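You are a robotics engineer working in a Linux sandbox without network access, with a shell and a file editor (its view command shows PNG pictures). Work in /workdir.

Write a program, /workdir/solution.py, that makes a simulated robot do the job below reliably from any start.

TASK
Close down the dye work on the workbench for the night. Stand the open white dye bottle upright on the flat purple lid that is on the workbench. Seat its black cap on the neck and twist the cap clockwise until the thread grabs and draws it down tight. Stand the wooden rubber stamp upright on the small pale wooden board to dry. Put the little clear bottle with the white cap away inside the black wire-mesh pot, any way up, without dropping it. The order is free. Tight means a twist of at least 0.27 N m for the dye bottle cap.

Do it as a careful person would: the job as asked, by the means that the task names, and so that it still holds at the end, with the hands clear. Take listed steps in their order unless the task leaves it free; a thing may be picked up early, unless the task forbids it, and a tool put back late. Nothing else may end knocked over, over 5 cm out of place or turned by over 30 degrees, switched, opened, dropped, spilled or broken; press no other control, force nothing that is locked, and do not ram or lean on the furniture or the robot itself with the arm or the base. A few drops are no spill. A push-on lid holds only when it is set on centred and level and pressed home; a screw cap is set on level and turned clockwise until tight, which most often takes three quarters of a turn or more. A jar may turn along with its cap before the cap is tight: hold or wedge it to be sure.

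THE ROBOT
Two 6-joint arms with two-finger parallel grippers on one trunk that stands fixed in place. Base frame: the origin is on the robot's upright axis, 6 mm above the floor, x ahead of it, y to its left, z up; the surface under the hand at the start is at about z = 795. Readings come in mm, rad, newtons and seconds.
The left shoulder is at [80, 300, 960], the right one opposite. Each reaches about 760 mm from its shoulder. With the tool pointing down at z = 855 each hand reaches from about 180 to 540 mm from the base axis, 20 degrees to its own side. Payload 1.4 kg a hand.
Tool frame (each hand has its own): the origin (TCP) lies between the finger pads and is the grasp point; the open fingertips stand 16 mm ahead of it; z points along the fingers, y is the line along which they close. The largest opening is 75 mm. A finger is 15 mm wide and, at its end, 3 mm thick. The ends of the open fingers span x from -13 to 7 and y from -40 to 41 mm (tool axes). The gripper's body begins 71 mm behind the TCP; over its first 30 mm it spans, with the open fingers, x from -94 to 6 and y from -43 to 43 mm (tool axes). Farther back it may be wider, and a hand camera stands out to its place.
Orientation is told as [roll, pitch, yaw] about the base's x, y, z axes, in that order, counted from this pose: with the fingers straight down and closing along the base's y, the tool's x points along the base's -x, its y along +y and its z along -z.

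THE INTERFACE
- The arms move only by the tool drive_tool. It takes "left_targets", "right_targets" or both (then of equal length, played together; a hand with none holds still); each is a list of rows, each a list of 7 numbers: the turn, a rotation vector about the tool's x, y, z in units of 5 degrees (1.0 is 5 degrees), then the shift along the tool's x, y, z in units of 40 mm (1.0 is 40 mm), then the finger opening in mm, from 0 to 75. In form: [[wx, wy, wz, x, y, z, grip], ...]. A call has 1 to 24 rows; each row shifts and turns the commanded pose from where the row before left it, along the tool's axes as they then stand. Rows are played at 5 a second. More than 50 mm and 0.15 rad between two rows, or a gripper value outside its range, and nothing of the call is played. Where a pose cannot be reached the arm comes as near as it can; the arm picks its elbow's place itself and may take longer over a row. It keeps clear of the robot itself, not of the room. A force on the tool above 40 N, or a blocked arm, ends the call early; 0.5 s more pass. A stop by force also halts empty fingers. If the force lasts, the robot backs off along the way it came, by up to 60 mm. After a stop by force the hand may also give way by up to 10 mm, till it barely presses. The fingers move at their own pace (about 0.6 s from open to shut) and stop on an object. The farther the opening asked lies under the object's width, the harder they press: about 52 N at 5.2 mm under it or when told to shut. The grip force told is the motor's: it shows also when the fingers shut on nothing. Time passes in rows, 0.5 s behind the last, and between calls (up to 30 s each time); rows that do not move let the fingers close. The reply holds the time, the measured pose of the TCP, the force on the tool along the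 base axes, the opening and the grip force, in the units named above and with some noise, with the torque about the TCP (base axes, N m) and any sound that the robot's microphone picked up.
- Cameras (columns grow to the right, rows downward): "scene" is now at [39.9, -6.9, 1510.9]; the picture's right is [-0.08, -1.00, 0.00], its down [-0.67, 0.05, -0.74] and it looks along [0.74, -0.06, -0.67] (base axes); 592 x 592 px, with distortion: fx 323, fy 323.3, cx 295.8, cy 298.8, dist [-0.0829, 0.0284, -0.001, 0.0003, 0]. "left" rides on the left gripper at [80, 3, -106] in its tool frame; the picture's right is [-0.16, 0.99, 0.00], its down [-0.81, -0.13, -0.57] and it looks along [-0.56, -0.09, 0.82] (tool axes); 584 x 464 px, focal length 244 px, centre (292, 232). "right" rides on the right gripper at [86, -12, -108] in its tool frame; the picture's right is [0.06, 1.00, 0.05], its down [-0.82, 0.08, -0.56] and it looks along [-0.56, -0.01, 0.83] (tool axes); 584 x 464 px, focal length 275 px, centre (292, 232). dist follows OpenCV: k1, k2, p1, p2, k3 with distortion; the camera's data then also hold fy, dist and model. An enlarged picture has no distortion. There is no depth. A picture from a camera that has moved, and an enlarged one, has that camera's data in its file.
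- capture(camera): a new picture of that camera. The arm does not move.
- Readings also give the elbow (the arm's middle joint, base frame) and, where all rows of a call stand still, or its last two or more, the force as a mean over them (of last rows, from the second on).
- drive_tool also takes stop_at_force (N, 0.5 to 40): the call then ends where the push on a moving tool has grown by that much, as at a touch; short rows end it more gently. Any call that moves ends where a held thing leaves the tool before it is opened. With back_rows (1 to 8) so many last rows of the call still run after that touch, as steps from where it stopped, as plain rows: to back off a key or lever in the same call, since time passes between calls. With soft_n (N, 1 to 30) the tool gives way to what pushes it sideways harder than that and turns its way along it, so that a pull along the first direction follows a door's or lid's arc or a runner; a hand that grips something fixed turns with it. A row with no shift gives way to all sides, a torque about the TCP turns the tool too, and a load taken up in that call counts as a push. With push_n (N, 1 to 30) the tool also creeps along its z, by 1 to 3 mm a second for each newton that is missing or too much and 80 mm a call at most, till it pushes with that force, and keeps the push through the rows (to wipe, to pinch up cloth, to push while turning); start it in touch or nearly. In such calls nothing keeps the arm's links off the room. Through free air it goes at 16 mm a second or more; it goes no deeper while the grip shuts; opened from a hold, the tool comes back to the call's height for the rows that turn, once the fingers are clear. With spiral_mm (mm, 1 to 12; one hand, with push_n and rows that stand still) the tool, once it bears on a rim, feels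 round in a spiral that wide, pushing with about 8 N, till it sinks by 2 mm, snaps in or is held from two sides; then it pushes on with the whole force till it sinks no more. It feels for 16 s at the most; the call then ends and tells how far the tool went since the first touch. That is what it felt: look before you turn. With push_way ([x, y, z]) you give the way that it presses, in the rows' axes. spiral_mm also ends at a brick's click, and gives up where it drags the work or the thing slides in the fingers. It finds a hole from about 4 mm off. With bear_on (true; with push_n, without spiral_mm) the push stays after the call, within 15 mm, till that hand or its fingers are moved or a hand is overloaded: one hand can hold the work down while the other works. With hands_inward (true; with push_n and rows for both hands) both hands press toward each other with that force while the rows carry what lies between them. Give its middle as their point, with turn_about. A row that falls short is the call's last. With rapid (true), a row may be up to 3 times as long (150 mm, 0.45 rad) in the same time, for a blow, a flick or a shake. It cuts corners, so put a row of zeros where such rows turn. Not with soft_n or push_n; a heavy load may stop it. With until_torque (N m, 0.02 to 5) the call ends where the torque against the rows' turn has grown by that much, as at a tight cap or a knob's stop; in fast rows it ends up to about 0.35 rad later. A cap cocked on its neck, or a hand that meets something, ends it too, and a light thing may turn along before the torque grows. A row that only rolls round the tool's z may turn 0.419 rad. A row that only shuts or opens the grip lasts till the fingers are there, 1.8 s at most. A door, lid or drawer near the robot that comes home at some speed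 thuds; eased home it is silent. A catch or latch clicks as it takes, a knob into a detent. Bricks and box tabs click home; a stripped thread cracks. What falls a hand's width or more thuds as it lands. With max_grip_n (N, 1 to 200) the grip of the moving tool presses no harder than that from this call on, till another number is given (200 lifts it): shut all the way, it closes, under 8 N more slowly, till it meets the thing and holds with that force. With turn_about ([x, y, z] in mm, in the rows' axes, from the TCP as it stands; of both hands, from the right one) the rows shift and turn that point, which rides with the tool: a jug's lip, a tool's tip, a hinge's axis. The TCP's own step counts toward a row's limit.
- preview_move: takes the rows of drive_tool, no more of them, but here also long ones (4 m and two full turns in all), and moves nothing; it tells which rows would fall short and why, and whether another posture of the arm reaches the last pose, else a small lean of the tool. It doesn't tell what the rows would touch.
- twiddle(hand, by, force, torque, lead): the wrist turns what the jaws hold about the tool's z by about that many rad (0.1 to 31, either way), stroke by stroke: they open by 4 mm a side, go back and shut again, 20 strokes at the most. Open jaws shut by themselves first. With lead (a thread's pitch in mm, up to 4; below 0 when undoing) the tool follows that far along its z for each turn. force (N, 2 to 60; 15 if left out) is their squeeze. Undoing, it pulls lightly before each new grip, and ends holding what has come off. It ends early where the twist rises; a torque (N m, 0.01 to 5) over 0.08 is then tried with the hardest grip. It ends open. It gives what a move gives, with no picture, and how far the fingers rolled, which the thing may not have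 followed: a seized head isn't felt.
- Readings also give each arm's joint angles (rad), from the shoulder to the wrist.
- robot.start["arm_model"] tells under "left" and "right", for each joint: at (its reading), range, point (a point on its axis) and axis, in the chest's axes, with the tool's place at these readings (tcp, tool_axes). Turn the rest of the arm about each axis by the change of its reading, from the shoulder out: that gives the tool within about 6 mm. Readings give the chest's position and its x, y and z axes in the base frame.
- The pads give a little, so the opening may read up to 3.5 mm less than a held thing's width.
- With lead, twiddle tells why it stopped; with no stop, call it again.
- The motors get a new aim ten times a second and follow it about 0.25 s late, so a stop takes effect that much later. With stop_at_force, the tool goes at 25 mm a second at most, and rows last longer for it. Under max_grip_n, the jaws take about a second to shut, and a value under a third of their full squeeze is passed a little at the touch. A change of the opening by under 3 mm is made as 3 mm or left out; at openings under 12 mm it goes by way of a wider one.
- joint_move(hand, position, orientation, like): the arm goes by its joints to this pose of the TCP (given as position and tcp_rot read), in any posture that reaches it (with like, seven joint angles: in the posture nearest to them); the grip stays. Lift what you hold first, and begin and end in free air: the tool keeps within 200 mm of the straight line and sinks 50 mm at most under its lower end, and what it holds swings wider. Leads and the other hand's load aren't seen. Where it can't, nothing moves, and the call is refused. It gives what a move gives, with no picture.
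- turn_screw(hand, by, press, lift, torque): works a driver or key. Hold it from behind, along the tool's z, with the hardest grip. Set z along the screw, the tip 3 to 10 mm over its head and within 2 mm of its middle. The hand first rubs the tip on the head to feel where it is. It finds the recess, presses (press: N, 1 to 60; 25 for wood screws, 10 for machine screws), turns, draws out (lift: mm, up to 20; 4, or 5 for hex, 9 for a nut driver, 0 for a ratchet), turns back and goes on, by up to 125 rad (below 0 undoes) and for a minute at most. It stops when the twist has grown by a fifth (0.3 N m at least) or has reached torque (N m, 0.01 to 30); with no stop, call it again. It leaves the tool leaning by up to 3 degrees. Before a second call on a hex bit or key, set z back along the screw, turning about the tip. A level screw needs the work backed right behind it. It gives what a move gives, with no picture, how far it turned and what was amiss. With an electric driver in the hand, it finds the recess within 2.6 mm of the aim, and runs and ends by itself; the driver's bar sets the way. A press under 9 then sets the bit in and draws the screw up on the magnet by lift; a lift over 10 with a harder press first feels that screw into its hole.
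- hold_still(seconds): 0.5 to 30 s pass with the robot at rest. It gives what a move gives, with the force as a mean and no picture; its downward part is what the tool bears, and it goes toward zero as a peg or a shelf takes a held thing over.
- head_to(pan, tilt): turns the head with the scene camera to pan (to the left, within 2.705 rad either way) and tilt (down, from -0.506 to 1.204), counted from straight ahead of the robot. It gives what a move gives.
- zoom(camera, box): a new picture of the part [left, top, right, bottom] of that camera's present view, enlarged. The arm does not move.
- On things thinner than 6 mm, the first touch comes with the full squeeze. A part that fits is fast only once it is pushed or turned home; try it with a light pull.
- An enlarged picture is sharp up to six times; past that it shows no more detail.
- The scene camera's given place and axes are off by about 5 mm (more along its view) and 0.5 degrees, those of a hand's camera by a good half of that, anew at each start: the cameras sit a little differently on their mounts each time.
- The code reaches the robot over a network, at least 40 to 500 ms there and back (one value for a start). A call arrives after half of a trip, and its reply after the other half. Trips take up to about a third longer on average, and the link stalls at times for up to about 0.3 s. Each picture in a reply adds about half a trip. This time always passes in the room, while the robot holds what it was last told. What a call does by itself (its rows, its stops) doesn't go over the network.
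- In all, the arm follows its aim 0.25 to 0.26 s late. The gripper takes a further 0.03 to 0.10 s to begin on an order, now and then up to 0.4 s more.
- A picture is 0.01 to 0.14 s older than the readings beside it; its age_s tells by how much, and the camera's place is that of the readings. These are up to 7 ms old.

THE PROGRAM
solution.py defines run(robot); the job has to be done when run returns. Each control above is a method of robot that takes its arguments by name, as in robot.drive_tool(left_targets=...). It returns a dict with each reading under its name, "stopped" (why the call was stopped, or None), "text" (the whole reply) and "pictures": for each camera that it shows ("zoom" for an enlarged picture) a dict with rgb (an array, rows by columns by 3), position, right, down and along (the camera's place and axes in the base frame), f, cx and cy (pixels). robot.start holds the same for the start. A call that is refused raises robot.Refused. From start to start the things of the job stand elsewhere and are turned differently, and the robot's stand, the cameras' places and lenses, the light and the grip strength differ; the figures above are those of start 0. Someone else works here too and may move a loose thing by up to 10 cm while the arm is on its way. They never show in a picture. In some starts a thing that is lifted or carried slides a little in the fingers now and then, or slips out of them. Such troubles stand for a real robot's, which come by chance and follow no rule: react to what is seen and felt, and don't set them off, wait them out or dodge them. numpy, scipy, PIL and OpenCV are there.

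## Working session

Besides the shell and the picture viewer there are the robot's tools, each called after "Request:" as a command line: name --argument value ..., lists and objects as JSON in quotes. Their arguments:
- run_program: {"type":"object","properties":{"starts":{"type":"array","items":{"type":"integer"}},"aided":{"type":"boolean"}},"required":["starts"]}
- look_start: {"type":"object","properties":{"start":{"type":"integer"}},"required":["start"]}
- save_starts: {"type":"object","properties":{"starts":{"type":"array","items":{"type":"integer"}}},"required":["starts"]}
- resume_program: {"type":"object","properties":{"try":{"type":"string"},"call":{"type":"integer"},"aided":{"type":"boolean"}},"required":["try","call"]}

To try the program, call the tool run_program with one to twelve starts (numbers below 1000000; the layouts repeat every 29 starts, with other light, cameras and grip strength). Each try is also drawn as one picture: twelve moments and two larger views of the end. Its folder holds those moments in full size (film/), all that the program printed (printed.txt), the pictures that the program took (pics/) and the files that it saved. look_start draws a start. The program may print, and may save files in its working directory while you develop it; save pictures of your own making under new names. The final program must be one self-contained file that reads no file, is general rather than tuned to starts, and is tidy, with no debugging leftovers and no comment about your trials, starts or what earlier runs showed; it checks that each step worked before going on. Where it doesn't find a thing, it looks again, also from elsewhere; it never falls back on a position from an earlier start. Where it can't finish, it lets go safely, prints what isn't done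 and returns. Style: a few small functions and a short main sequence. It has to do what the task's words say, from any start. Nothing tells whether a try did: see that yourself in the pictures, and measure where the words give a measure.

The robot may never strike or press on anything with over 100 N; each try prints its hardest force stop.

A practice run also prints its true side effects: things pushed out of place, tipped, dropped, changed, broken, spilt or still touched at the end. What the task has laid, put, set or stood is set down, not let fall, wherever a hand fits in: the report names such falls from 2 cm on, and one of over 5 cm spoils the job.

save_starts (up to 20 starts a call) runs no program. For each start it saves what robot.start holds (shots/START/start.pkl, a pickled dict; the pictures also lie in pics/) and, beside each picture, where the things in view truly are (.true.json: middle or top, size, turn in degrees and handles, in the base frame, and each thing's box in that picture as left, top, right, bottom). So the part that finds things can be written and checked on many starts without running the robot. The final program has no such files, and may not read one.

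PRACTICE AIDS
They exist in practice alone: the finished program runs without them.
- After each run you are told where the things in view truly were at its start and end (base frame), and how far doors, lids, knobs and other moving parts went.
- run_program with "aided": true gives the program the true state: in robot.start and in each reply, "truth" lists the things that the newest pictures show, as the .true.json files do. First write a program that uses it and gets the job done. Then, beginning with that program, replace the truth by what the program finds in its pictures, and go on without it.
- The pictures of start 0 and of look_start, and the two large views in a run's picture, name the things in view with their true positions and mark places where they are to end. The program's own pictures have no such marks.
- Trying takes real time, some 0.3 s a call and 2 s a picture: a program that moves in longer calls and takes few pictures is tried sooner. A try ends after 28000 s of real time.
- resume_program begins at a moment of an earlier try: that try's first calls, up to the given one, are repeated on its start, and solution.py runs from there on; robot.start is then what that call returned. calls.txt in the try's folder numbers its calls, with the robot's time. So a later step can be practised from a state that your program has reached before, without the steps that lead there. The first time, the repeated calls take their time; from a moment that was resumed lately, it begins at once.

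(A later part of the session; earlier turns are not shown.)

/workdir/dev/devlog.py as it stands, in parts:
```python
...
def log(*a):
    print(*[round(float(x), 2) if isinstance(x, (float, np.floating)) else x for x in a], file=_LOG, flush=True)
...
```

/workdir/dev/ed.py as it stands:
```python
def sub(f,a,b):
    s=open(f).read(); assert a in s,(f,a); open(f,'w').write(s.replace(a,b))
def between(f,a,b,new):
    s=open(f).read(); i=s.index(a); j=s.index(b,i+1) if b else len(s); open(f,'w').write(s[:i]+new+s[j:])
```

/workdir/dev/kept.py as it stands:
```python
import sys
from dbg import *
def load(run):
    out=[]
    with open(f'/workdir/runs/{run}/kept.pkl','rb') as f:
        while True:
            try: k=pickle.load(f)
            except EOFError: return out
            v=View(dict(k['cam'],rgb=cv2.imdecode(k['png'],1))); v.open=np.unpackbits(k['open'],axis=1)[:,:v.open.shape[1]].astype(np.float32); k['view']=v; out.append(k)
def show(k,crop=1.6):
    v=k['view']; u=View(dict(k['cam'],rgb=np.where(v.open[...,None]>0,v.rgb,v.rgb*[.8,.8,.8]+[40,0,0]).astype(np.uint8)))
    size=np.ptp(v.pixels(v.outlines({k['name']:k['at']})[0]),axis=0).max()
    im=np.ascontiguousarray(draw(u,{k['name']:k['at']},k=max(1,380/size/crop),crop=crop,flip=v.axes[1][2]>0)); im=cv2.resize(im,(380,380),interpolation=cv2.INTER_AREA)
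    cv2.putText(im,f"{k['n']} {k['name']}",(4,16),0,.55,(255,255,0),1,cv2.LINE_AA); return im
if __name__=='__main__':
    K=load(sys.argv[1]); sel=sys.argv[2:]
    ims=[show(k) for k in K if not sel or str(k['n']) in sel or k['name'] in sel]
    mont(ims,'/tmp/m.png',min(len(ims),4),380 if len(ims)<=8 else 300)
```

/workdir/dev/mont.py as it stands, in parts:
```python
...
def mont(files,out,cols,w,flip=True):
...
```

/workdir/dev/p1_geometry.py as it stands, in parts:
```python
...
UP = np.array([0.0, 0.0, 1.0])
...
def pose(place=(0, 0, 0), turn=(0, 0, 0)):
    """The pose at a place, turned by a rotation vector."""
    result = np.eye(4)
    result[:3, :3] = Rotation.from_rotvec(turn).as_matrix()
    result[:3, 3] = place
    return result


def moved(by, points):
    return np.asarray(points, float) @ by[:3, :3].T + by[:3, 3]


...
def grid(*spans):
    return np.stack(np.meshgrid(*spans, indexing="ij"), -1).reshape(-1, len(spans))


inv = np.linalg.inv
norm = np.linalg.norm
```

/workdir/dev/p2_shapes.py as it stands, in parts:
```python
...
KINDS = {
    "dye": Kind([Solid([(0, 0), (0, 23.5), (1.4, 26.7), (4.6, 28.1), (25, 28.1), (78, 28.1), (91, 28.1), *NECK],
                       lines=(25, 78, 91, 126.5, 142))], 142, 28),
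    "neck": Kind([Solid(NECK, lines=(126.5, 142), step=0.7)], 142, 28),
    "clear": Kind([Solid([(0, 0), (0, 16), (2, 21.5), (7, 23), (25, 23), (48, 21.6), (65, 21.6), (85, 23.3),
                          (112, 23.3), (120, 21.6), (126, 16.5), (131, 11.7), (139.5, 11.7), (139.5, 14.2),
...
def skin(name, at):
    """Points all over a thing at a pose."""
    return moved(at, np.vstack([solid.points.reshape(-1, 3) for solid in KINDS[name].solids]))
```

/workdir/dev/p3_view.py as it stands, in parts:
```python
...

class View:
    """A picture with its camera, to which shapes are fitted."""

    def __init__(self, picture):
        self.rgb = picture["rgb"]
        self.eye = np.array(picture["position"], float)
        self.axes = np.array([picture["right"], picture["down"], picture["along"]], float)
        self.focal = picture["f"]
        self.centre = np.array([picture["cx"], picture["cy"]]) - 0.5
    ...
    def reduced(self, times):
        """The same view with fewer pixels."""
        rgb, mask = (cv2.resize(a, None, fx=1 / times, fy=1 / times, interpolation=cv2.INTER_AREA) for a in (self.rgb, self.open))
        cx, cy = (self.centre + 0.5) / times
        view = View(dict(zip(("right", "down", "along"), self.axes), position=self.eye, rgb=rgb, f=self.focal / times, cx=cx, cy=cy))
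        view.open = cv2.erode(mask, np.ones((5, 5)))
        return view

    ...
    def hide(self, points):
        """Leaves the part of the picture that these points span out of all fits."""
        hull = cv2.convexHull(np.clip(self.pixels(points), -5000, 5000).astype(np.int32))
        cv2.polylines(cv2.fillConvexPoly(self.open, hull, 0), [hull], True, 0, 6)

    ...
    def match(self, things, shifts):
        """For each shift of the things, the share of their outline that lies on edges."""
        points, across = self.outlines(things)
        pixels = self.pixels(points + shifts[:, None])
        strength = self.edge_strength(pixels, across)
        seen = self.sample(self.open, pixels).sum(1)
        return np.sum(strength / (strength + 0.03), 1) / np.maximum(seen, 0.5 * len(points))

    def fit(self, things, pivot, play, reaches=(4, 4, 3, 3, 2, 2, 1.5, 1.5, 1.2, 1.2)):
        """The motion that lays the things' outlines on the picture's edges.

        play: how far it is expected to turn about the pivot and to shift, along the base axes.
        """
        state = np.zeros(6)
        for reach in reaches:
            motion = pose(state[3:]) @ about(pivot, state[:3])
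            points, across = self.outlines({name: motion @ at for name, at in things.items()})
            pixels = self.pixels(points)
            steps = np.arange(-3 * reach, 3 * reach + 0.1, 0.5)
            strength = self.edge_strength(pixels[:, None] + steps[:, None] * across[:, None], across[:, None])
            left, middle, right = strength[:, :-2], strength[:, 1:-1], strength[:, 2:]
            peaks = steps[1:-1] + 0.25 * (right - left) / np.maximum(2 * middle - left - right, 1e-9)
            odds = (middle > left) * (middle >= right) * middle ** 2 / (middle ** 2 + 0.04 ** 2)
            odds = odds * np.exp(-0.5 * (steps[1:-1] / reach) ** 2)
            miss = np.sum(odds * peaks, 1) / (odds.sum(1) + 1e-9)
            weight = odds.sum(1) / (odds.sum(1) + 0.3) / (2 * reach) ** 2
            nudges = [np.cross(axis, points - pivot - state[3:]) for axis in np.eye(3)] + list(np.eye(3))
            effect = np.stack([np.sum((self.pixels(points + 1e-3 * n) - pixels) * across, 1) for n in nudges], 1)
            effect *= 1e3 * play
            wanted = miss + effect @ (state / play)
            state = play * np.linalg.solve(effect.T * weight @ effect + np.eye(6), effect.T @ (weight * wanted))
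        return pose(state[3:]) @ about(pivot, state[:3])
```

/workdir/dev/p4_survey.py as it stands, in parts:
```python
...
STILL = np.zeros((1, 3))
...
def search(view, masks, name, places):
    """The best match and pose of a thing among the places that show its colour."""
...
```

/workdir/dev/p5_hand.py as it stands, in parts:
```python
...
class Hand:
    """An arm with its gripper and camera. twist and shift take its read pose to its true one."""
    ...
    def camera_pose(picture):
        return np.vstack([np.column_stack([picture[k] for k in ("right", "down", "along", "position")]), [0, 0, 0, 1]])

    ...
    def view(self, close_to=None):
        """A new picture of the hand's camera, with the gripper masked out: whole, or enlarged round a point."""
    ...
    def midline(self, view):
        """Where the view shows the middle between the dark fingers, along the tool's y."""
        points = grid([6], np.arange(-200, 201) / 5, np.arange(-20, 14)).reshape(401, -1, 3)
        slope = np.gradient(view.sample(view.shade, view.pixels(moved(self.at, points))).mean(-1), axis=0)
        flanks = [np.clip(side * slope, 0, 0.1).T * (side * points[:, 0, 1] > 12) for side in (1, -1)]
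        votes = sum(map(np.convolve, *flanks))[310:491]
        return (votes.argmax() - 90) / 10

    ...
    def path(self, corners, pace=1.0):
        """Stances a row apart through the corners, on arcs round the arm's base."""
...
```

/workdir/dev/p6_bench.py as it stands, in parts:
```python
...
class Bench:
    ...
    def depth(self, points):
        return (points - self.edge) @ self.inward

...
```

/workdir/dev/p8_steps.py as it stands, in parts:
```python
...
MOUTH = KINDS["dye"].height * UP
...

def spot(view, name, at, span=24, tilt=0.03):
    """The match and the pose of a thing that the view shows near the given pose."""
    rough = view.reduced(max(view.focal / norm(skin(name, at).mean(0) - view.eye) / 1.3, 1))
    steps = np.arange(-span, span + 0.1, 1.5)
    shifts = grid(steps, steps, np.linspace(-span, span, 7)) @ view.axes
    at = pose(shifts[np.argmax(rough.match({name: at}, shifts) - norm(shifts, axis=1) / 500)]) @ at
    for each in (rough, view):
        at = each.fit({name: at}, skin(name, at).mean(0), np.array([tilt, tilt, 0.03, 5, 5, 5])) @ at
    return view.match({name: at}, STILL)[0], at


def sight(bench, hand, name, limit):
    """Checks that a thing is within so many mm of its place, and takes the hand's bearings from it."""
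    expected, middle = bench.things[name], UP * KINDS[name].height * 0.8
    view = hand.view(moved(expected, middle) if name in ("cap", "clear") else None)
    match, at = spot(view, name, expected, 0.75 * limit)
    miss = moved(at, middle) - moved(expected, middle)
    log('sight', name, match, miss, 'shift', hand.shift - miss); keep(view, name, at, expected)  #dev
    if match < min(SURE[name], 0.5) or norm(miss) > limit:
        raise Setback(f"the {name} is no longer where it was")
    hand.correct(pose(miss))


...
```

```bash
cd /workdir/dev; for r in 031_start140 032_start130; do ./lg $r "OFFSET|RUB|LOW|TRIAL" 620 | cut -c1-620 | sed 's/yaw .*//; s/OFFSET //' | tr '\n' ';' | sed 's/TRIAL/\nTRIAL/g'; done
```

```text
TRIAL (0 0);0.77 0.67 [-3.7 -6.3 20.9] true [-5. -5. 20.5] ;0.77 0.65 [-0. 0.5 6.3] true [-2. 1. 6.5] ;LOW 0.6 [-1.7 0.1 -13.6];RUB 11 [0.3 -0.1 -7.4] [7.9 -1.6 5.4];0.8 0.54 [3.9 -3.1 -8.5] true [0. 1. -8.5] ;
TRIAL (2 0);0.78 0.68 [5.4 1.8 7. ] true [4. 3. 6.5] ;0.78 0.68 [1.3 2.7 5. ] true [0. 4. 4.5] ;LOW -9.9 [1.3 -3.8 -13.8];0.74 0.65 [0.7 -1.1 -8.8] true [-2. 1. -8.5] ;
TRIAL (0 2);0.78 0.68 [2.6 0.5 6.3] true [0. 3. 6.5] ;0.75 0.69 [0.5 1.2 4.1] true [-2. 3. 4.5] ;LOW 0.0 [-5.9 -1.4 -12.8];RUB 11 [-1. -3.7 -8.1] [5.9 -0.5 2.8];0.75 0.67 [0.5 -1.3 -8.8] true [-2. 1. -8.5] ;
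TRIAL (-2 0);0.8 0.69 [1.8 -1. 6.9] true [-1. 1. 6.5] ;0.74 0.67 [-2.7 -0.5 4.3] true [-6. 1. 4.5] ;LOW -0.2 [-6.4 -2. -12. ];RUB 11 [-0.4 -1.9 -7.6] [9. -1.6 4.9];0.76 0.67 [0.7 -1.1 -8.9] true [-2. 1. -9.5] ;
TRIAL (0 -2);0.73 0.7 [0.4 -0.6 5.3] true [-2. 2. 4.5] ;0.76 0.68 [0.3 -0.8 5.6] true [-2. 2. 4.5] ;LOW -10.2 [-3.5 -2.1 -12.8];0.78 0.68 [0.7 -1. -8.9] true [-2. 2. -9.5] ;
TRIAL (0 0);0.82 0.64 [0.7 -6.7 14. ] true [1. -5. 14.5] ;0.75 0.62 [0.6 1.4 5.8] true [1. 2. 6.5] ;LOW -0.1 [-9.9 2. -14.1];RUB 11 [-3.6 -1.2 -8.6] [4.2 -2.4 1.9];0.57 0.64 [-2.1 -2.7 -8.5] true [0. 0. -8.5] ;
TRIAL (2 0);0.47 0.61 [-1. -2. 5.3] true [1. 1. 4.5] ;0.48 0.61 [1.8 -2.3 7.7] true [5. 3. 7.5] ;LOW 1.2 [-5.1 0.6 -13.9];RUB 11 [0.9 0.6 -0.1] [3.6 -3.6 5.4];0.74 0.63 [8.2 3.9 0.4] true [8. 4. 0.5] ;LOW 1.0 [-11.6 -2.5 -16.4];RUB 12 [-4.5 -1.6 -0.2] [2.9 -3.1 6.7];0.74 0.66 [3.2 1. 0.5] true [4. 2. 1.5] ;LOW 0.93 [-8.3 -1.8 -16.4];RUB 13 [-4.1 -2.7 -8.5] [5. -3.4 3.5];0.56 0.64 [-2.6 -3.4 -8.4] true [0. -1. -8.5] ;
TRIAL (0 2);0.73 0.63 [1.6 -0.3 6.8] true [2. 1. 6.5] ;0.52 0.66 [0.2 -1.2 3.8] true [1. 1. 5.5] ;LOW 0.4 [-0.2 -2.3 -12.3];RUB 11 [4.4 -1.8 0.3] [3.5 -2.4 4.7];0.74 0.66 [2.5 -3. -1.1] true [6. 2. 0.5] ;LOW -1.19 [-7.1 3.2 -14.8];RUB 12 [-0.5 2.7 0.2] [2.5 -2.6 6.2];0.66 0.66 [0. -2.2 -0.8] true [5. 5. 0.5] ;LOW -0.55 [-7. 3.9 -16.2];RUB 13 [-0.4 3. 0. ] [3. -2.8 6.8];0.67 0.62 [-3.8 -2.1 -0.1] true [4. 9. 0.5] ;LOW 0.01 [-4. 3. -16.2];RUB 14 [3.3 3.3 0.3] [3.9 -4. 6.5];0.48 0.61 [-7.5 -7.5 1.5] true [8. 13. 0.5] ;LOW 1.57 [-3.6 2.6 -16.1];RUB 15 [-5.2 5.8 -13.9] [5.2 -1.1 1.6];0.31 0.63 [-12.4 5.2 -16.9] true [6. 28. -15.5] ;
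TRIAL (-2 0);0.57 0.59 [1.3 20.3 8.5] true [6. 27. 8.5] ;0.7 0.6 [2.4 7.7 3.1] true [4. 8. 4.5] ;LOW -11.3 [-0.6 -4.3 -13.5];0.58 0.62 [2. 3. -11.4] true [0. 0. -8.5] ;
TRIAL (0 -2);0.68 0.62 [2.7 -1. 7.6] true [3. 0. 9.5] ;0.7 0.65 [0.2 1.1 4.8] true [0. 1. 7.5] ;LOW -10.0 [-0.7 -5.6 -13.4];0.59 0.63 [-0.9 -1.2 -10.6] true [-1. -1. -9.5] ;
```

View /tmp/m.png

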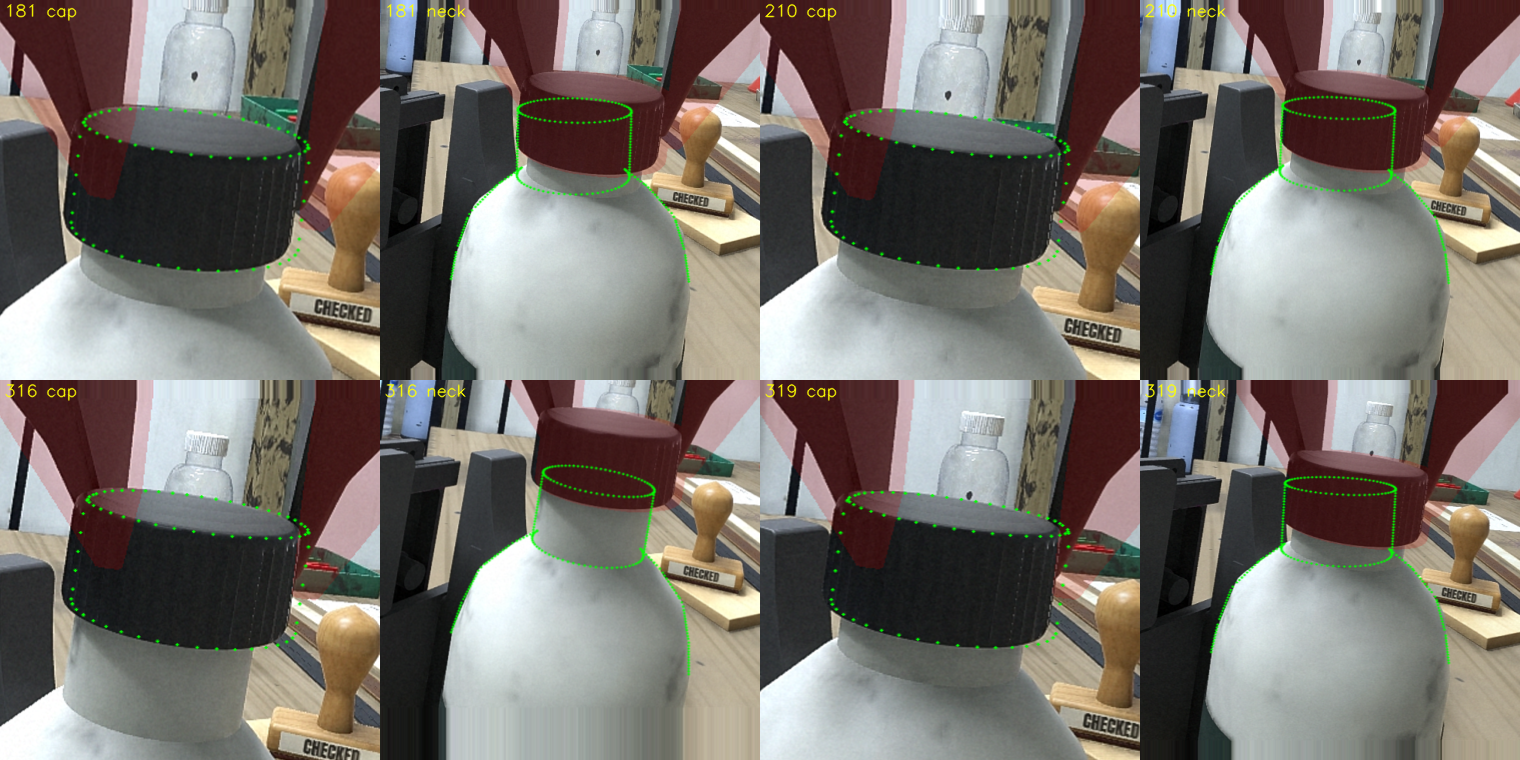

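```bash
cd /workdir/dev; cat > t28.py <<'E'
from kept import *
K=[k for k in load('032_start130') if k['name']=='cap']
mont([show(k,1.8) for k in K[:16]],'/tmp/m.png',4,380)
E
python3 t28.py; cat t22.py
```

```text
from kept import *
from p8_steps import *
import re
def midline(view, at):
    step=0.2
    points=grid([6],np.arange(-200,201)*step,np.arange(-20,14,1.0)).reshape(401,-1,3).transpose(1,0,2).copy()
    slope=np.gradient(view.sample(view.shade,view.pixels(moved(at,points))).mean(-1),axis=1)
    rising,falling=(np.clip(sign*slope,0,0.1)*(sign*points[...,1]>12) for sign in (1,-1))
    votes=sum(map(np.convolve,rising,falling))[330:471]
    return (votes.argmax()-70)*step/2, votes.max(), np.sort(votes[np.abs(np.arange(141)-votes.argmax())>10])[-1]
for d in sorted(sum((glob.glob(f'/workdir/runs/{p}_start*') for p in sys.argv[1:]),[])):
    run=os.path.basename(d)
    if not os.path.exists(d+'/kept.pkl') or not os.path.exists(d+'/cp_over.pkl'): continue
    mount=pickle.load(open(d+'/cp_over.pkl','rb'))[-1][2][1]['mount']
    K=load(run); P=[(a,b) for a,b in zip(K,K[1:]) if a['n']==b['n'] and b['name']=='neck']
    L=[l for l in open(d+'/log.txt') if l.startswith('OFFSET')]; out=[]
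    for (a,b),l in list(zip(P,L))[1:3]:
        v=a['view']; at=Hand.camera_pose(a['cam'])@inv(mount); m,top,second=midline(v,at)
        held=inv(at)@a['at']; off=a['at'][:3,3]-moved(b['at'],MOUTH); new=off+(m-held[1,3])*at[:3,1]
        t=re.search(r'true \[(.*?)\]',l); side=at[:3,1]; fw=np.cross(side,UP)
        s=f'm{m:.1f}({top/second:.1f})'
        if t: t=np.array(t[1].split(),float); s+=f' old{(off-t)@side:.1f} new{(new-t)@side:.1f} d{(new-t)@fw:.1f}'
        else: s+=f' fit{held[1,3]:.1f}'
        out.append(s)
    print(run,' | '.join(out))
```

View /tmp/m.png

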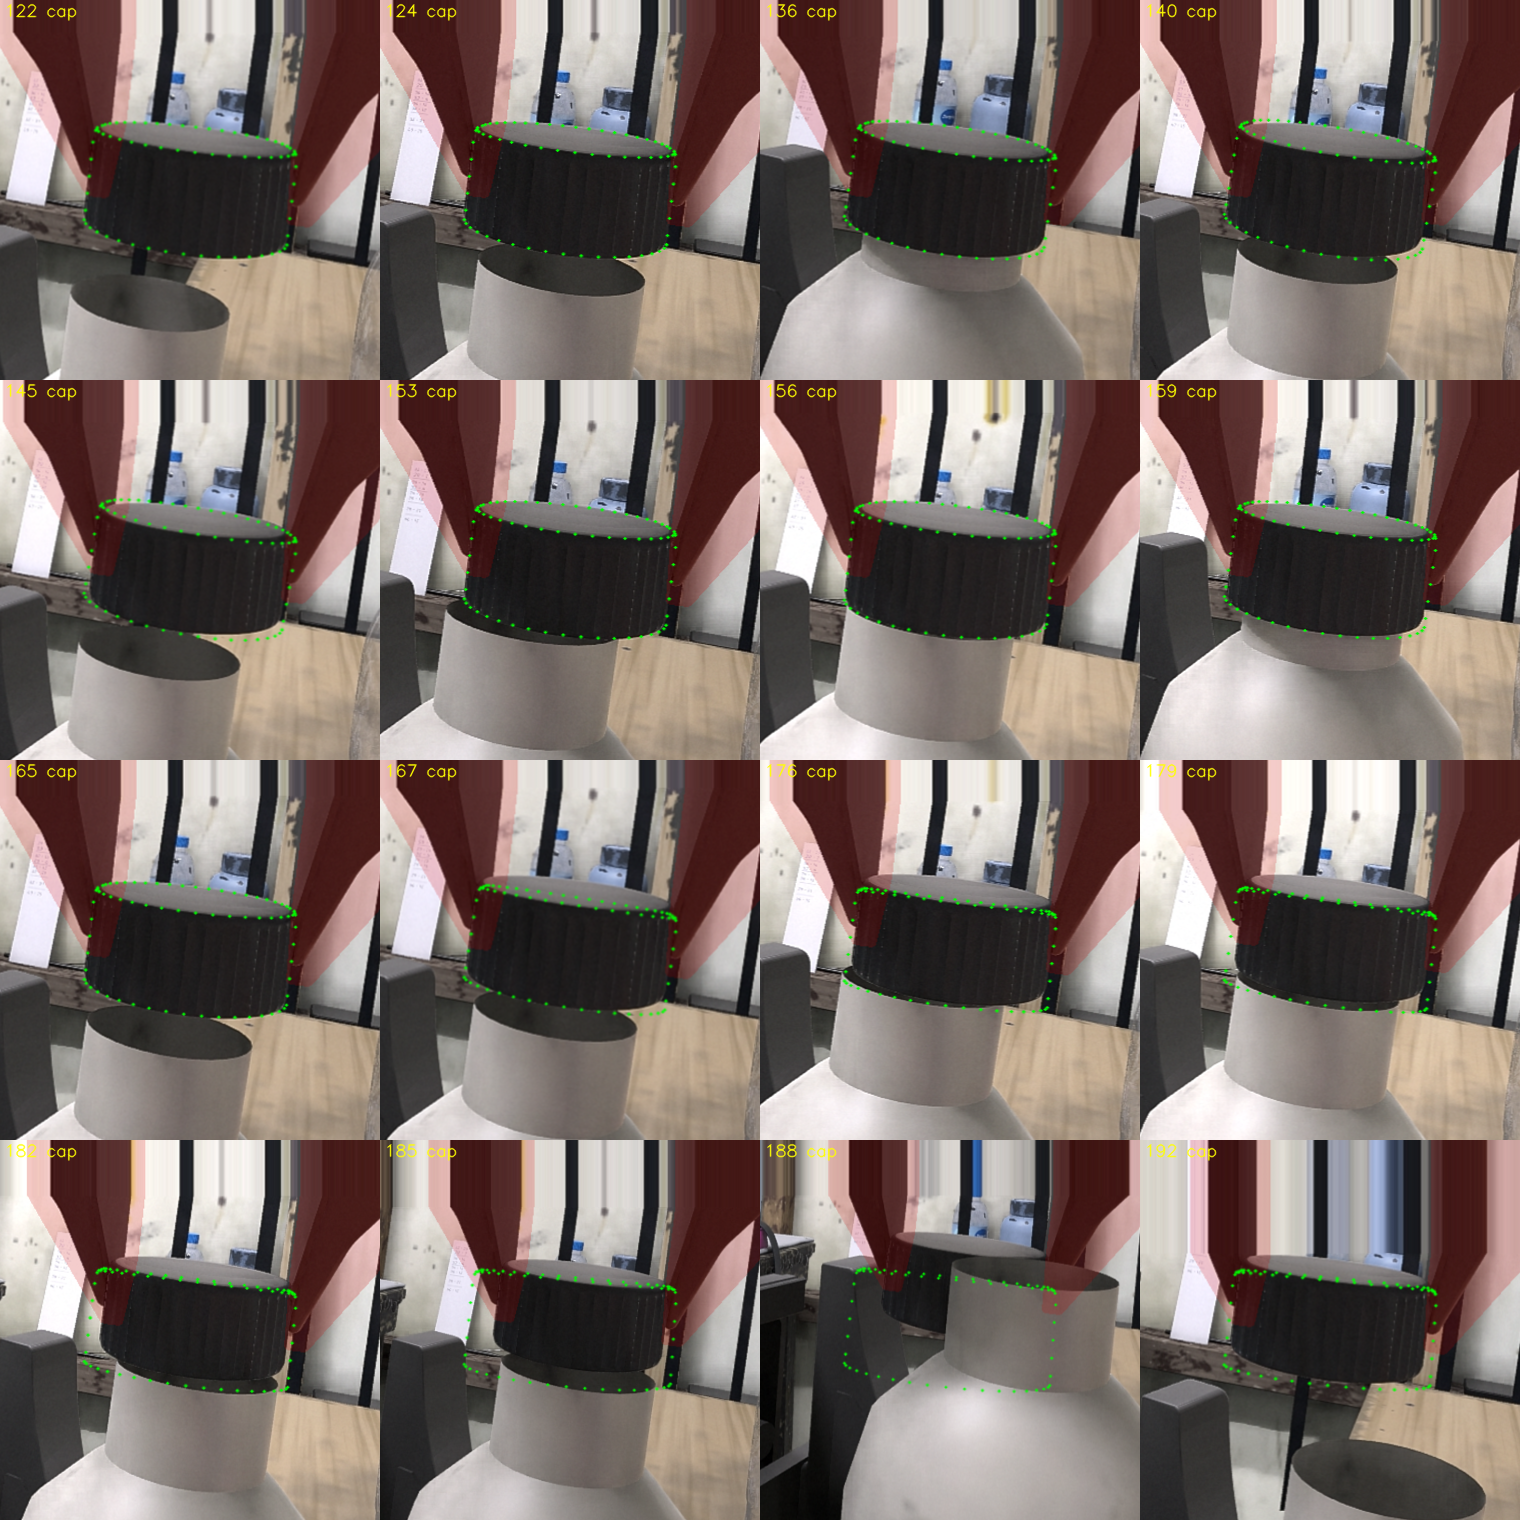

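```bash
cd /workdir/dev; cat > t29.py <<'E'
from kept import *
from p8_steps import *
import re
def cases(pats):
    for d in sorted(sum((glob.glob(f'/workdir/runs/{p}_start*') for p in pats),[])):
        run=os.path.basename(d); cp=d+'/cp_over.pkl'
        if run[:3] in ('030','031','032'): cp='/workdir/runs/028_'+run[4:]+'/cp_over.pkl'
        if not os.path.exists(d+'/kept.pkl') or not os.path.exists(cp): continue
        txt=open(d+'/log.txt').read()
        if txt.count('CHECKPOINT over')>1: continue
        objs=pickle.load(open(cp,'rb'))[-1]; h=objs[2][1]
        if 'cap' not in h['load']: continue
        K=load(run); P=[(a,b) for a,b in zip(K,K[1:]) if a['n']==b['n'] and b['name']=='neck']
        L=[l for l in txt.split('\n') if l.startswith('OFFSET')]; out=[]
        for (a,b),l in zip(P,L):
            t=re.search(r'true \[(.*?)\]',l)
            if t: out.append(dict(cam=a['cam'],png=a['png'],open=a['open'],at=Hand.camera_pose(a['cam'])@inv(h['mount']),load=h['load']['cap'],dye=b['expected'],true=np.array(t[1].split(),float),n=a['n']))
        if out: yield run,out[:4]+out[4::4]
if __name__=='__main__':
    C=list(cases(['019','02[0-7]','03[0-2]'])); pickle.dump(C,open('/tmp/capcases.pkl','wb')); print([(r,len(o)) for r,o in C])
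E
python3 t29.py
cat > t30.py <<'E'
from kept import *
from p8_steps import *
class H: pass
def spot2(view,name,at,span,tilt,depth,play):
    rough = view.reduced(max(view.focal / norm(skin(name, at).mean(0) - view.eye) / 1.3, 1))
    steps = np.arange(-span, span + 0.1, 1.5)
    shifts = grid(steps, steps, np.linspace(-depth, depth, 7 if depth else 1)) @ view.axes
    at = pose(shifts[np.argmax(rough.match({name: at}, shifts) - norm(shifts, axis=1) / 500)]) @ at
    for each in (rough, view):
        at = each.fit({name: at}, skin(name, at).mean(0), np.array([tilt, tilt, 0.03, play, play, play])) @ at
    return view.match({name: at}, STILL)[0], at
VC={'12/.04':(12,.04,12,5),'12/.01':(12,.01,12,5),'d0/.02/2':(9,.02,0,2),'d0/.01/1':(9,.01,0,1)}
R=[]
for run,out in pickle.load(open('/tmp/capcases.pkl','rb')):
    for c in out:
        v=View(dict(c['cam'],rgb=cv2.imdecode(c['png'],1))); v.open=np.unpackbits(c['open'],axis=1)[:,:v.open.shape[1]].astype(np.float32)
        h=H(); h.at=c['at']; mid=Hand.midline(h,v)
        caps={k:spot2(v,'cap',h.at@c['load'],*a) for k,a in VC.items()}; caps['pick']=(1,h.at@c['load'])
        v.hide(skin('cap',caps['12/.04'][1]))
        necks={t:spot(v,'neck',c['dye'],18,t) for t in (0.03,0.01,0.003)}
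        R.append(dict(run=run,n=c['n'],at=h.at,mid=mid,caps=caps,necks=necks,true=c['true']))
pickle.dump(R,open('/tmp/capres.pkl','wb'))
E
time python3 t30.py
cat > t31.py <<'E'
from kept import *
from p8_steps import *
np.set_printoptions(precision=2,suppress=True,linewidth=200)
R=pickle.load(open('/tmp/capres.pkl','rb')); R=[r for r in R if r['true'][2]<12 and norm(r['true'][:2])<12]
def err(r,kc,kn):
    at=r['at']; cap=r['caps'][kc][1]; side=at[:3,1]; fw=np.cross(side,UP)
    e=cap[:3,3]-moved(r['necks'][kn][1],MOUTH)-r['true']
    return e@side, e@side+r['mid']-(inv(at)@cap)[1,3], e@side+r['mid']-moved(inv(at)@cap,10*UP)[1], e@fw, e[2]
print(len(R))
for kc in R[0]['caps']:
    for kn in R[0]['necks']:
        E=np.array([err(r,kc,kn) for r in R]); print(kc,kn,'mean',E.mean(0),'sd',E.std(0),'max',np.abs(E).max(0),'minmatch',round(min(r['caps'][kc][0] for r in R),2),round(min(r['necks'][kn][0] for r in R),2))
E
python3 t31.py
```

```text
[('021_start27', 3), ('021_start3', 5), ('021_start4', 4), ('021_start7', 3), ('021_start8', 4), ('023_start34', 4), ('023_start35', 4), ('023_start37', 4), ('023_start38', 4), ('023_start39', 6), ('023_start40', 3), ('023_start41', 4), ('023_start54', 6), ('030_start140', 11), ('031_start140', 7), ('032_start130', 9)]
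65
12/.04 0.03 mean [ 0.5  -0.18 -0.24  0.1  -0.15] sd [1.78 1.37 1.36 1.85 0.5 ] max [5.62 6.51 6.47 7.2  1.13] minmatch 0.39 0.48
12/.04 0.01 mean [ 0.67 -0.01 -0.07  0.17 -0.16] sd [1.73 1.36 1.32 1.99 0.54] max [5.69 4.48 4.   7.29 1.22] minmatch 0.39 0.44
12/.04 0.003 mean [ 0.55 -0.13 -0.18 -1.    0.18] sd [1.94 1.8  1.73 2.54 0.98] max [6.08 4.81 4.33 7.92 3.44] minmatch 0.39 0.33
12/.01 0.03 mean [ 0.64 -0.18 -0.19  1.63 -0.41] sd [1.84 1.37 1.42 3.38 0.7 ] max [ 6.41  6.51  6.53 12.34  2.45] minmatch 0.32 0.48
12/.01 0.01 mean [ 0.81 -0.01 -0.01  1.69 -0.43] sd [1.82 1.36 1.42 3.58 0.72] max [ 6.46  4.48  4.67 12.77  2.41] minmatch 0.32 0.44
12/.01 0.003 mean [ 0.69 -0.13 -0.13  0.52 -0.08] sd [2.07 1.8  1.86 3.26 0.84] max [ 6.92  4.81  4.99 10.59  2.28] minmatch 0.32 0.33
d0/.02/2 0.03 mean [ 0.1  -0.18 -0.24  0.52 -0.16] sd [1.12 1.37 1.37 1.02 0.44] max [4.97 6.51 6.49 3.16 1.  ] minmatch 0.61 0.48
d0/.02/2 0.01 mean [ 0.27 -0.01 -0.07  0.58 -0.17] sd [1.24 1.36 1.37 1.1  0.47] max [5.48 4.48 4.44 3.57 0.99] minmatch 0.61 0.44
d0/.02/2 0.003 mean [ 0.15 -0.13 -0.19 -0.58  0.17] sd [1.59 1.8  1.79 2.2  0.98] max [5.81 4.81 4.77 7.33 3.35] minmatch 0.61 0.33
d0/.01/1 0.03 mean [ 0.25 -0.18 -0.19  1.02 -0.21] sd [1.22 1.37 1.42 1.15 0.5 ] max [4.96 6.51 6.54 3.84 1.09] minmatch 0.45 0.48
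d0/.01/1 0.01 mean [ 0.43 -0.01 -0.02  1.08 -0.23] sd [1.34 1.36 1.42 1.16 0.51] max [5.9  4.48 4.68 3.83 1.15] minmatch 0.45 0.44
d0/.01/1 0.003 mean [ 0.31 -0.13 -0.14 -0.09  0.11] sd [1.74 1.8  1.86 2.48 1.09] max [6.23 4.81 5.01 8.66 4.09] minmatch 0.45 0.33
pick 0.03 mean [ 0.04 -0.18 -0.16  1.32 -1.16] sd [5.55 1.37 1.43 1.52 1.15] max [12.15  6.51  6.58  4.78  4.5 ] minmatch 1 0.48
pick 0.01 mean [ 0.21 -0.01  0.01  1.39 -1.17] sd [5.63 1.36 1.43 1.45 1.2 ] max [13.54  4.48  4.75  4.76  4.75] minmatch 1 0.44
pick 0.003 mean [ 0.09 -0.13 -0.11  0.22 -0.83] sd [6.09 1.8  1.88 2.88 1.24] max [13.87  4.81  5.08  9.7   4.5 ] minmatch 1 0.33
real	0m34.398s
user	0m34.090s
sys	0m2.858s
```

```bash
cd /workdir/dev; python3 - <<'E'
from ed import *
between('t30.py','VC=','\n',"VC={'15/.02/2':(15,.02,0,2),'15/.03/2':(15,.03,0,2),'15/.03/5':(15,.03,0,5),'15/.03/3':(15,.03,0,3)}")
sub('t30.py',"caps['12/.04']","caps['15/.02/2']")
sub('t30.py',"(0.03,0.01,0.003)","(0.03,0.02,0.05)")
sub('t31.py',"r['true'][2]<12","-5<r['true'][2]<12")
E
python3 t30.py; cat >> t31.py <<'E'
for r in R:
    e=np.array(err(r,'15/.03/2',0.03))
    if np.abs(e[[0,1,3]]).max()>1.6: print(r['run'],r['n'],e,round(r['caps']['15/.03/2'][0],2),round(r['necks'][0.03][0],2),r['mid'])
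E
python3 t31.py
```

```text
49
15/.02/2 0.03 mean [ 0.22 -0.11 -0.17  0.66 -0.13] sd [0.9  1.12 1.12 1.05 0.42] max [2.51 3.31 3.53 3.16 1.  ] minmatch 0.61 0.6
15/.02/2 0.02 mean [ 0.22 -0.11 -0.17  0.66 -0.12] sd [0.91 1.13 1.13 1.07 0.43] max [2.59 3.31 3.53 3.21 1.  ] minmatch 0.61 0.6
15/.02/2 0.05 mean [ 0.22 -0.11 -0.17  0.7  -0.12] sd [0.9  1.12 1.12 1.04 0.43] max [2.5  3.31 3.53 3.17 1.  ] minmatch 0.61 0.52
15/.03/2 0.03 mean [ 0.15 -0.11 -0.2   0.5  -0.14] sd [0.85 1.12 1.1  1.02 0.44] max [2.21 3.31 3.56 2.97 1.01] minmatch 0.62 0.6
15/.03/2 0.02 mean [ 0.16 -0.11 -0.2   0.5  -0.14] sd [0.86 1.13 1.1  1.03 0.44] max [2.21 3.31 3.56 2.99 1.01] minmatch 0.62 0.6
15/.03/2 0.05 mean [ 0.15 -0.11 -0.2   0.53 -0.13] sd [0.85 1.12 1.09 1.01 0.44] max [2.21 3.31 3.56 2.97 1.01] minmatch 0.62 0.52
15/.03/5 0.03 mean [ 0.57 -0.11 -0.16 -0.52 -0.  ] sd [2.22 1.12 1.1  2.41 0.51] max [6.49 3.31 3.55 7.53 1.25] minmatch 0.37 0.6
15/.03/5 0.02 mean [ 0.57 -0.11 -0.16 -0.52 -0.  ] sd [2.22 1.13 1.11 2.43 0.52] max [6.5  3.31 3.55 7.57 1.25] minmatch 0.37 0.6
15/.03/5 0.05 mean [ 0.57 -0.11 -0.16 -0.48 -0.  ] sd [2.22 1.12 1.1  2.41 0.51] max [6.5  3.31 3.55 7.53 1.24] minmatch 0.37 0.52
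15/.03/3 0.03 mean [ 0.11 -0.11 -0.2   0.35 -0.11] sd [0.96 1.12 1.09 1.09 0.44] max [3.11 3.31 3.56 3.2  0.99] minmatch 0.49 0.6
15/.03/3 0.02 mean [ 0.12 -0.11 -0.2   0.35 -0.11] sd [0.96 1.13 1.1  1.1  0.45] max [3.1  3.31 3.56 3.29 0.98] minmatch 0.49 0.6
15/.03/3 0.05 mean [ 0.11 -0.11 -0.2   0.39 -0.1 ] sd [0.96 1.12 1.09 1.07 0.44] max [3.11 3.31 3.56 3.15 0.99] minmatch 0.49 0.52
pick 0.03 mean [ 0.21 -0.11 -0.08  1.44 -1.14] sd [5.67 1.12 1.19 1.58 1.18] max [10.91  3.31  3.38  4.77  4.42] minmatch 1 0.6
pick 0.02 mean [ 0.21 -0.11 -0.08  1.43 -1.14] sd [5.68 1.13 1.2  1.57 1.19] max [10.92  3.31  3.39  4.78  4.46] minmatch 1 0.6
pick 0.05 mean [ 0.21 -0.11 -0.08  1.47 -1.14] sd [5.67 1.12 1.19 1.57 1.17] max [10.91  3.31  3.38  4.77  4.4 ] minmatch 1 0.52
021_start27 254 [ 0.21  0.43  0.34  2.97 -0.68] 0.84 0.68 0.9
023_start38 127 [ 0.18  0.25  0.1   2.91 -0.48] 0.83 0.62 -3.6
023_start38 134 [0.48 0.52 0.38 1.86 0.29] 0.87 0.63 -3.6
023_start39 138 [1.19 1.61 1.51 1.33 0.05] 0.81 0.65 -1.2
023_start39 142 [1.27 1.69 1.6  1.21 0.07] 0.88 0.67 -1.2
023_start39 165 [ 0.93  1.38  1.3   2.07 -0.27] 0.87 0.66 -1.2
023_start41 132 [-0.02  0.32  0.35  2.05 -1.01] 0.73 0.68 -3.2
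023_start54 128 [1.11 1.75 1.28 1.41 0.29] 0.81 0.7 -1.6
023_start54 192 [ 1.76  1.52  1.2  -1.11  0.13] 0.75 0.72 -1.5
030_start140 160 [-0.8  -1.96 -2.05 -0.09 -0.14] 0.76 0.66 1.7
030_start140 253 [-0.64 -2.11 -2.15  1.6  -0.06] 0.66 0.7 1.6
031_start140 159 [-0.72 -2.   -2.09  0.7  -0.24] 0.76 0.66 1.6
031_start140 188 [-0.67 -1.8  -1.96 -0.18  0.42] 0.79 0.68 1.6
031_start140 195 [-0.59 -1.81 -1.93 -0.41  0.45] 0.78 0.68 1.6
031_start140 254 [-2.21 -3.31 -3.56 -0.74  0.76] 0.72 0.7 1.6
032_start130 197 [ 1.6   1.17  1.13 -0.37  0.75] 0.73 0.6 1.3
```

```bash
cd /workdir/dev; cat > t32.py <<'E'
from kept import *
from p8_steps import *
np.set_printoptions(precision=2,suppress=True,linewidth=200)
def start(view,name,at,span,depth):
    rough = view.reduced(max(view.focal / norm(skin(name, at).mean(0) - view.eye) / 1.3, 1))
    steps = np.arange(-span, span + 0.1, 1.5)
    shifts = grid(steps, steps, np.linspace(-depth, depth, 7)) @ view.axes
    return rough, pose(shifts[np.argmax(rough.match({name: at}, shifts) - norm(shifts, axis=1) / 500)]) @ at
def fin(rough,view,name,at,play,r1):
    P=np.array([.03, .03, 0.03, play, play, play])
    at = rough.fit({name: at}, skin(name, at).mean(0), P, r1) @ at
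    at = view.fit({name: at}, skin(name, at).mean(0), P) @ at
    return view.match({name: at}, STILL)[0], at
W=(4, 4, 3, 3, 2, 2, 1.5, 1.5, 1.2, 1.2)
V={'now':(5,W),'p2':(2,W),'r2':(5,W[4:]),'r2p2':(2,W[4:]),'r1.5':(5,W[6:]),'r1.5p3':(3,W[6:])}
if __name__=='__main__':
  R=[]
  for d in sorted(glob.glob('/workdir/runs/02[68]_start*')):
    for k in load(os.path.basename(d)):
        if k['name'] in ('neck',) or np.allclose(k['at'],k['expected']) or k['view'].eye[2]>1400: continue
        rough,at=start(k['view'],k['name'],k['expected'],27,27)
        R.append((d[-3:],k['n'],k['name'],{v:fin(rough,k['view'],k['name'],at,*a) for v,a in V.items()}))
  pickle.dump(R,open('/tmp/spotres.pkl','wb'))
  for name in ('cap','dye','stamp','clear','pot'):
    S=[r for r in R if r[2]==name and max(m for m,_ in r[3].values())>0.4]; print(name,len(S))
    for v in V:
        top=UP*KINDS[name].height*.8
        dm=np.array([max(m for m,_ in r[3].values())-r[3][v][0] for r in S]); dp=np.array([norm(moved(max(r[3].values(),key=lambda x:x[0])[1],top)-moved(r[3][v][1],top)) for r in S])
        print('  ',v,'match loss',np.array([dm.mean(),dm.max()]),'dist from best',np.array([dp.mean(),np.percentile(dp,90),dp.max()]))
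E
time python3 t32.py
```

```text
cap 117
   now match loss [0.   0.06] dist from best [0.25 0.64 5.08]
   p2 match loss [0.02 0.15] dist from best [1.01 2.85 5.41]
   r2 match loss [0.   0.06] dist from best [0.25 0.78 5.08]
   r2p2 match loss [0.02 0.15] dist from best [1.01 2.86 5.37]
   r1.5 match loss [0.   0.07] dist from best [0.25 0.76 4.95]
   r1.5p3 match loss [0.01 0.1 ] dist from best [0.37 0.95 3.92]
dye 100
   now match loss [0.   0.03] dist from best [0.1  0.32 1.52]
   p2 match loss [0.   0.02] dist from best [0.08 0.2  1.09]
   r2 match loss [0.   0.02] dist from best [0.09 0.35 1.07]
   r2p2 match loss [0.   0.02] dist from best [0.09 0.26 1.09]
   r1.5 match loss [0.   0.01] dist from best [0.07 0.23 0.7 ]
   r1.5p3 match loss [0.   0.01] dist from best [0.06 0.19 0.53]
stamp 38
   now match loss [0.   0.01] dist from best [0.29 0.71 2.75]
   p2 match loss [0.   0.03] dist from best [0.7  1.58 3.68]
   r2 match loss [0.   0.02] dist from best [0.33 0.84 2.02]
   r2p2 match loss [0.   0.02] dist from best [0.68 1.62 3.68]
   r1.5 match loss [0.   0.02] dist from best [0.31 0.68 1.87]
   r1.5p3 match loss [0.   0.01] dist from best [0.39 0.9  3.12]
clear 64
   now match loss [0.   0.03] dist from best [0.13 0.3  2.8 ]
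   p2 match loss [0.   0.03] dist from best [0.39 0.97 3.26]
   r2 match loss [0.   0.03] dist from best [0.13 0.3  2.75]
   r2p2 match loss [0.   0.03] dist from best [0.39 0.97 3.24]
   r1.5 match loss [0.   0.02] dist from best [0.08 0.27 0.4 ]
   r1.5p3 match loss [0.   0.02] dist from best [0.13 0.31 0.91]
pot 20
   now match loss [0.01 0.09] dist from best [ 1.38  5.2  11.37]
   p2 match loss [0.01 0.08] dist from best [0.62 0.66 7.15]
   r2 match loss [0.01 0.08] dist from best [0.58 1.14 4.97]
   r2p2 match loss [0. 0.] dist from best [0.25 0.62 0.69]
   r1.5 match loss [0.01 0.11] dist from best [0.7  1.07 7.47]
   r1.5p3 match loss [0. 0.] dist from best [0.13 0.22 0.52]
real	1m38.794s
user	1m36.808s
sys	0m7.445s
```

```bash
cd /workdir/dev; python3 - <<'E'
from ed import *
between('p8_steps.py','def spot(','def sight(','''def spot(view, name, at, span=24, depth=24, play=4):
    """The match and the pose of a thing that the view shows near the given pose: so many mm aside, and in depth."""
    rough = view.reduced(max(view.focal / norm(skin(name, at).mean(0) - view.eye) / 1.3, 1))
    steps = np.arange(-span, span + 0.1, 1.5)
    shifts = grid(steps, steps, np.linspace(-depth, depth, 7)) @ view.axes
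    at = pose(shifts[np.argmax(rough.match({name: at}, shifts) - norm(shifts, axis=1) / 500)]) @ at
    for each, reaches in ((rough, REACHES[-4:]), (view, REACHES)):
        at = each.fit({name: at}, skin(name, at).mean(0), np.repeat([0.03, play], 3), reaches) @ at
    return view.match({name: at}, STILL)[0], at


''')
sub('p3_view.py','reaches=(4, 4, 3, 3, 2, 2, 1.5, 1.5, 1.2, 1.2)','reaches=REACHES')
sub('p3_view.py','class View:','REACHES = (4, 4, 3, 3, 2, 2, 1.5, 1.5, 1.2, 1.2)\n\n\nclass View:')
sub('p3_view.py','''along the base axes.
''','''along the base axes.
        reaches: within how many pixels edges are sought, round by round.
''')
between('t30.py','VC=','\n',"VC={'15/.02/2':(15,0,4),'15/.03/2':(15,0,2),'3':(15,0,3),'d6':(15,6,2)}")
sub('t30.py',"k:spot2(","k:spot(")
sub('t30.py',"spot(v,'neck',c['dye'],18,t) for t in (0.03,0.02,0.05)","spot(v,'neck',c['dye'],18,18,p) for t,p in ((0.03,4),(2,2))")
sub('t31.py',"-5<r['true'][2]<12","r['true'][2]<12")
sub('t31.py',"e[[0,1,3]]","e[[0,3]]")
E
python3 t30.py; python3 t31.py
```

```text
65
15/.02/2 0.03 mean [ 0.03 -0.09 -0.19  0.19 -0.13] sd [0.96 1.13 1.1  0.98 0.45] max [3.08 3.31 3.55 3.28 0.98] minmatch 0.67 0.6
15/.02/2 2 mean [ 0.02 -0.11 -0.2   0.04 -0.09] sd [1.   1.12 1.1  1.19 0.45] max [3.62 3.32 3.55 5.19 0.99] minmatch 0.67 0.6
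15/.03/2 0.03 mean [ 0.16 -0.09 -0.18  0.41 -0.18] sd [0.86 1.13 1.11 0.99 0.45] max [2.21 3.31 3.55 2.95 1.01] minmatch 0.61 0.6
15/.03/2 2 mean [ 0.14 -0.11 -0.19  0.26 -0.14] sd [0.89 1.12 1.11 1.15 0.44] max [2.37 3.32 3.55 4.25 1.02] minmatch 0.61 0.6
3 0.03 mean [ 0.06 -0.09 -0.19  0.28 -0.15] sd [0.9  1.13 1.1  0.98 0.45] max [2.75 3.31 3.56 3.19 0.99] minmatch 0.66 0.6
3 2 mean [ 0.05 -0.11 -0.2   0.13 -0.11] sd [0.94 1.12 1.1  1.18 0.45] max [3.52 3.32 3.56 5.01 0.99] minmatch 0.66 0.6
d6 0.03 mean [ 0.28 -0.09 -0.18  1.92 -0.49] sd [1.1  1.13 1.13 1.82 0.52] max [5.96 3.31 3.55 7.64 1.41] minmatch 0.51 0.6
d6 2 mean [ 0.27 -0.11 -0.19  1.77 -0.45] sd [1.12 1.12 1.13 1.88 0.5 ] max [5.98 3.32 3.55 7.45 1.29] minmatch 0.51 0.6
pick 0.03 mean [ 0.13 -0.09 -0.07  1.32 -1.17] sd [5.4  1.13 1.19 1.52 1.15] max [10.91  3.31  3.39  4.78  4.5 ] minmatch 1 0.6
pick 2 mean [ 0.11 -0.11 -0.09  1.17 -1.13] sd [5.39 1.12 1.19 1.68 1.14] max [10.91  3.32  3.39  4.83  4.47] minmatch 1 0.6
021_start27 254 [ 0.21  0.43  0.35  2.95 -0.67] 0.84 0.68 0.9
021_start3 266 [-1.47 -1.19 -1.14 -1.85 -0.57] 0.86 0.67 -0.3
021_start8 242 [-1.61  0.44  0.27  0.26 -0.87] 0.78 0.67 -2.6
023_start38 127 [ 0.18  0.25  0.1   2.9  -0.48] 0.83 0.62 -3.6
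023_start38 134 [1.13 0.52 0.43 2.27 0.07] 0.79 0.63 -3.6
023_start39 165 [ 0.93  1.38  1.3   2.07 -0.28] 0.87 0.67 -1.2
023_start41 132 [-0.02  0.32  0.35  2.04 -1.01] 0.73 0.68 -3.2
023_start54 192 [ 1.79  1.54  1.23 -1.03  0.1 ] 0.75 0.72 -1.5
031_start140 230 [-2.16 -3.3  -3.51 -0.42 -0.36] 0.75 0.67 1.6
031_start140 254 [-2.21 -3.31 -3.55 -0.7   0.76] 0.72 0.7 1.6
032_start130 197 [ 1.6   1.18  1.13 -0.38  0.76] 0.73 0.6 1.3
```

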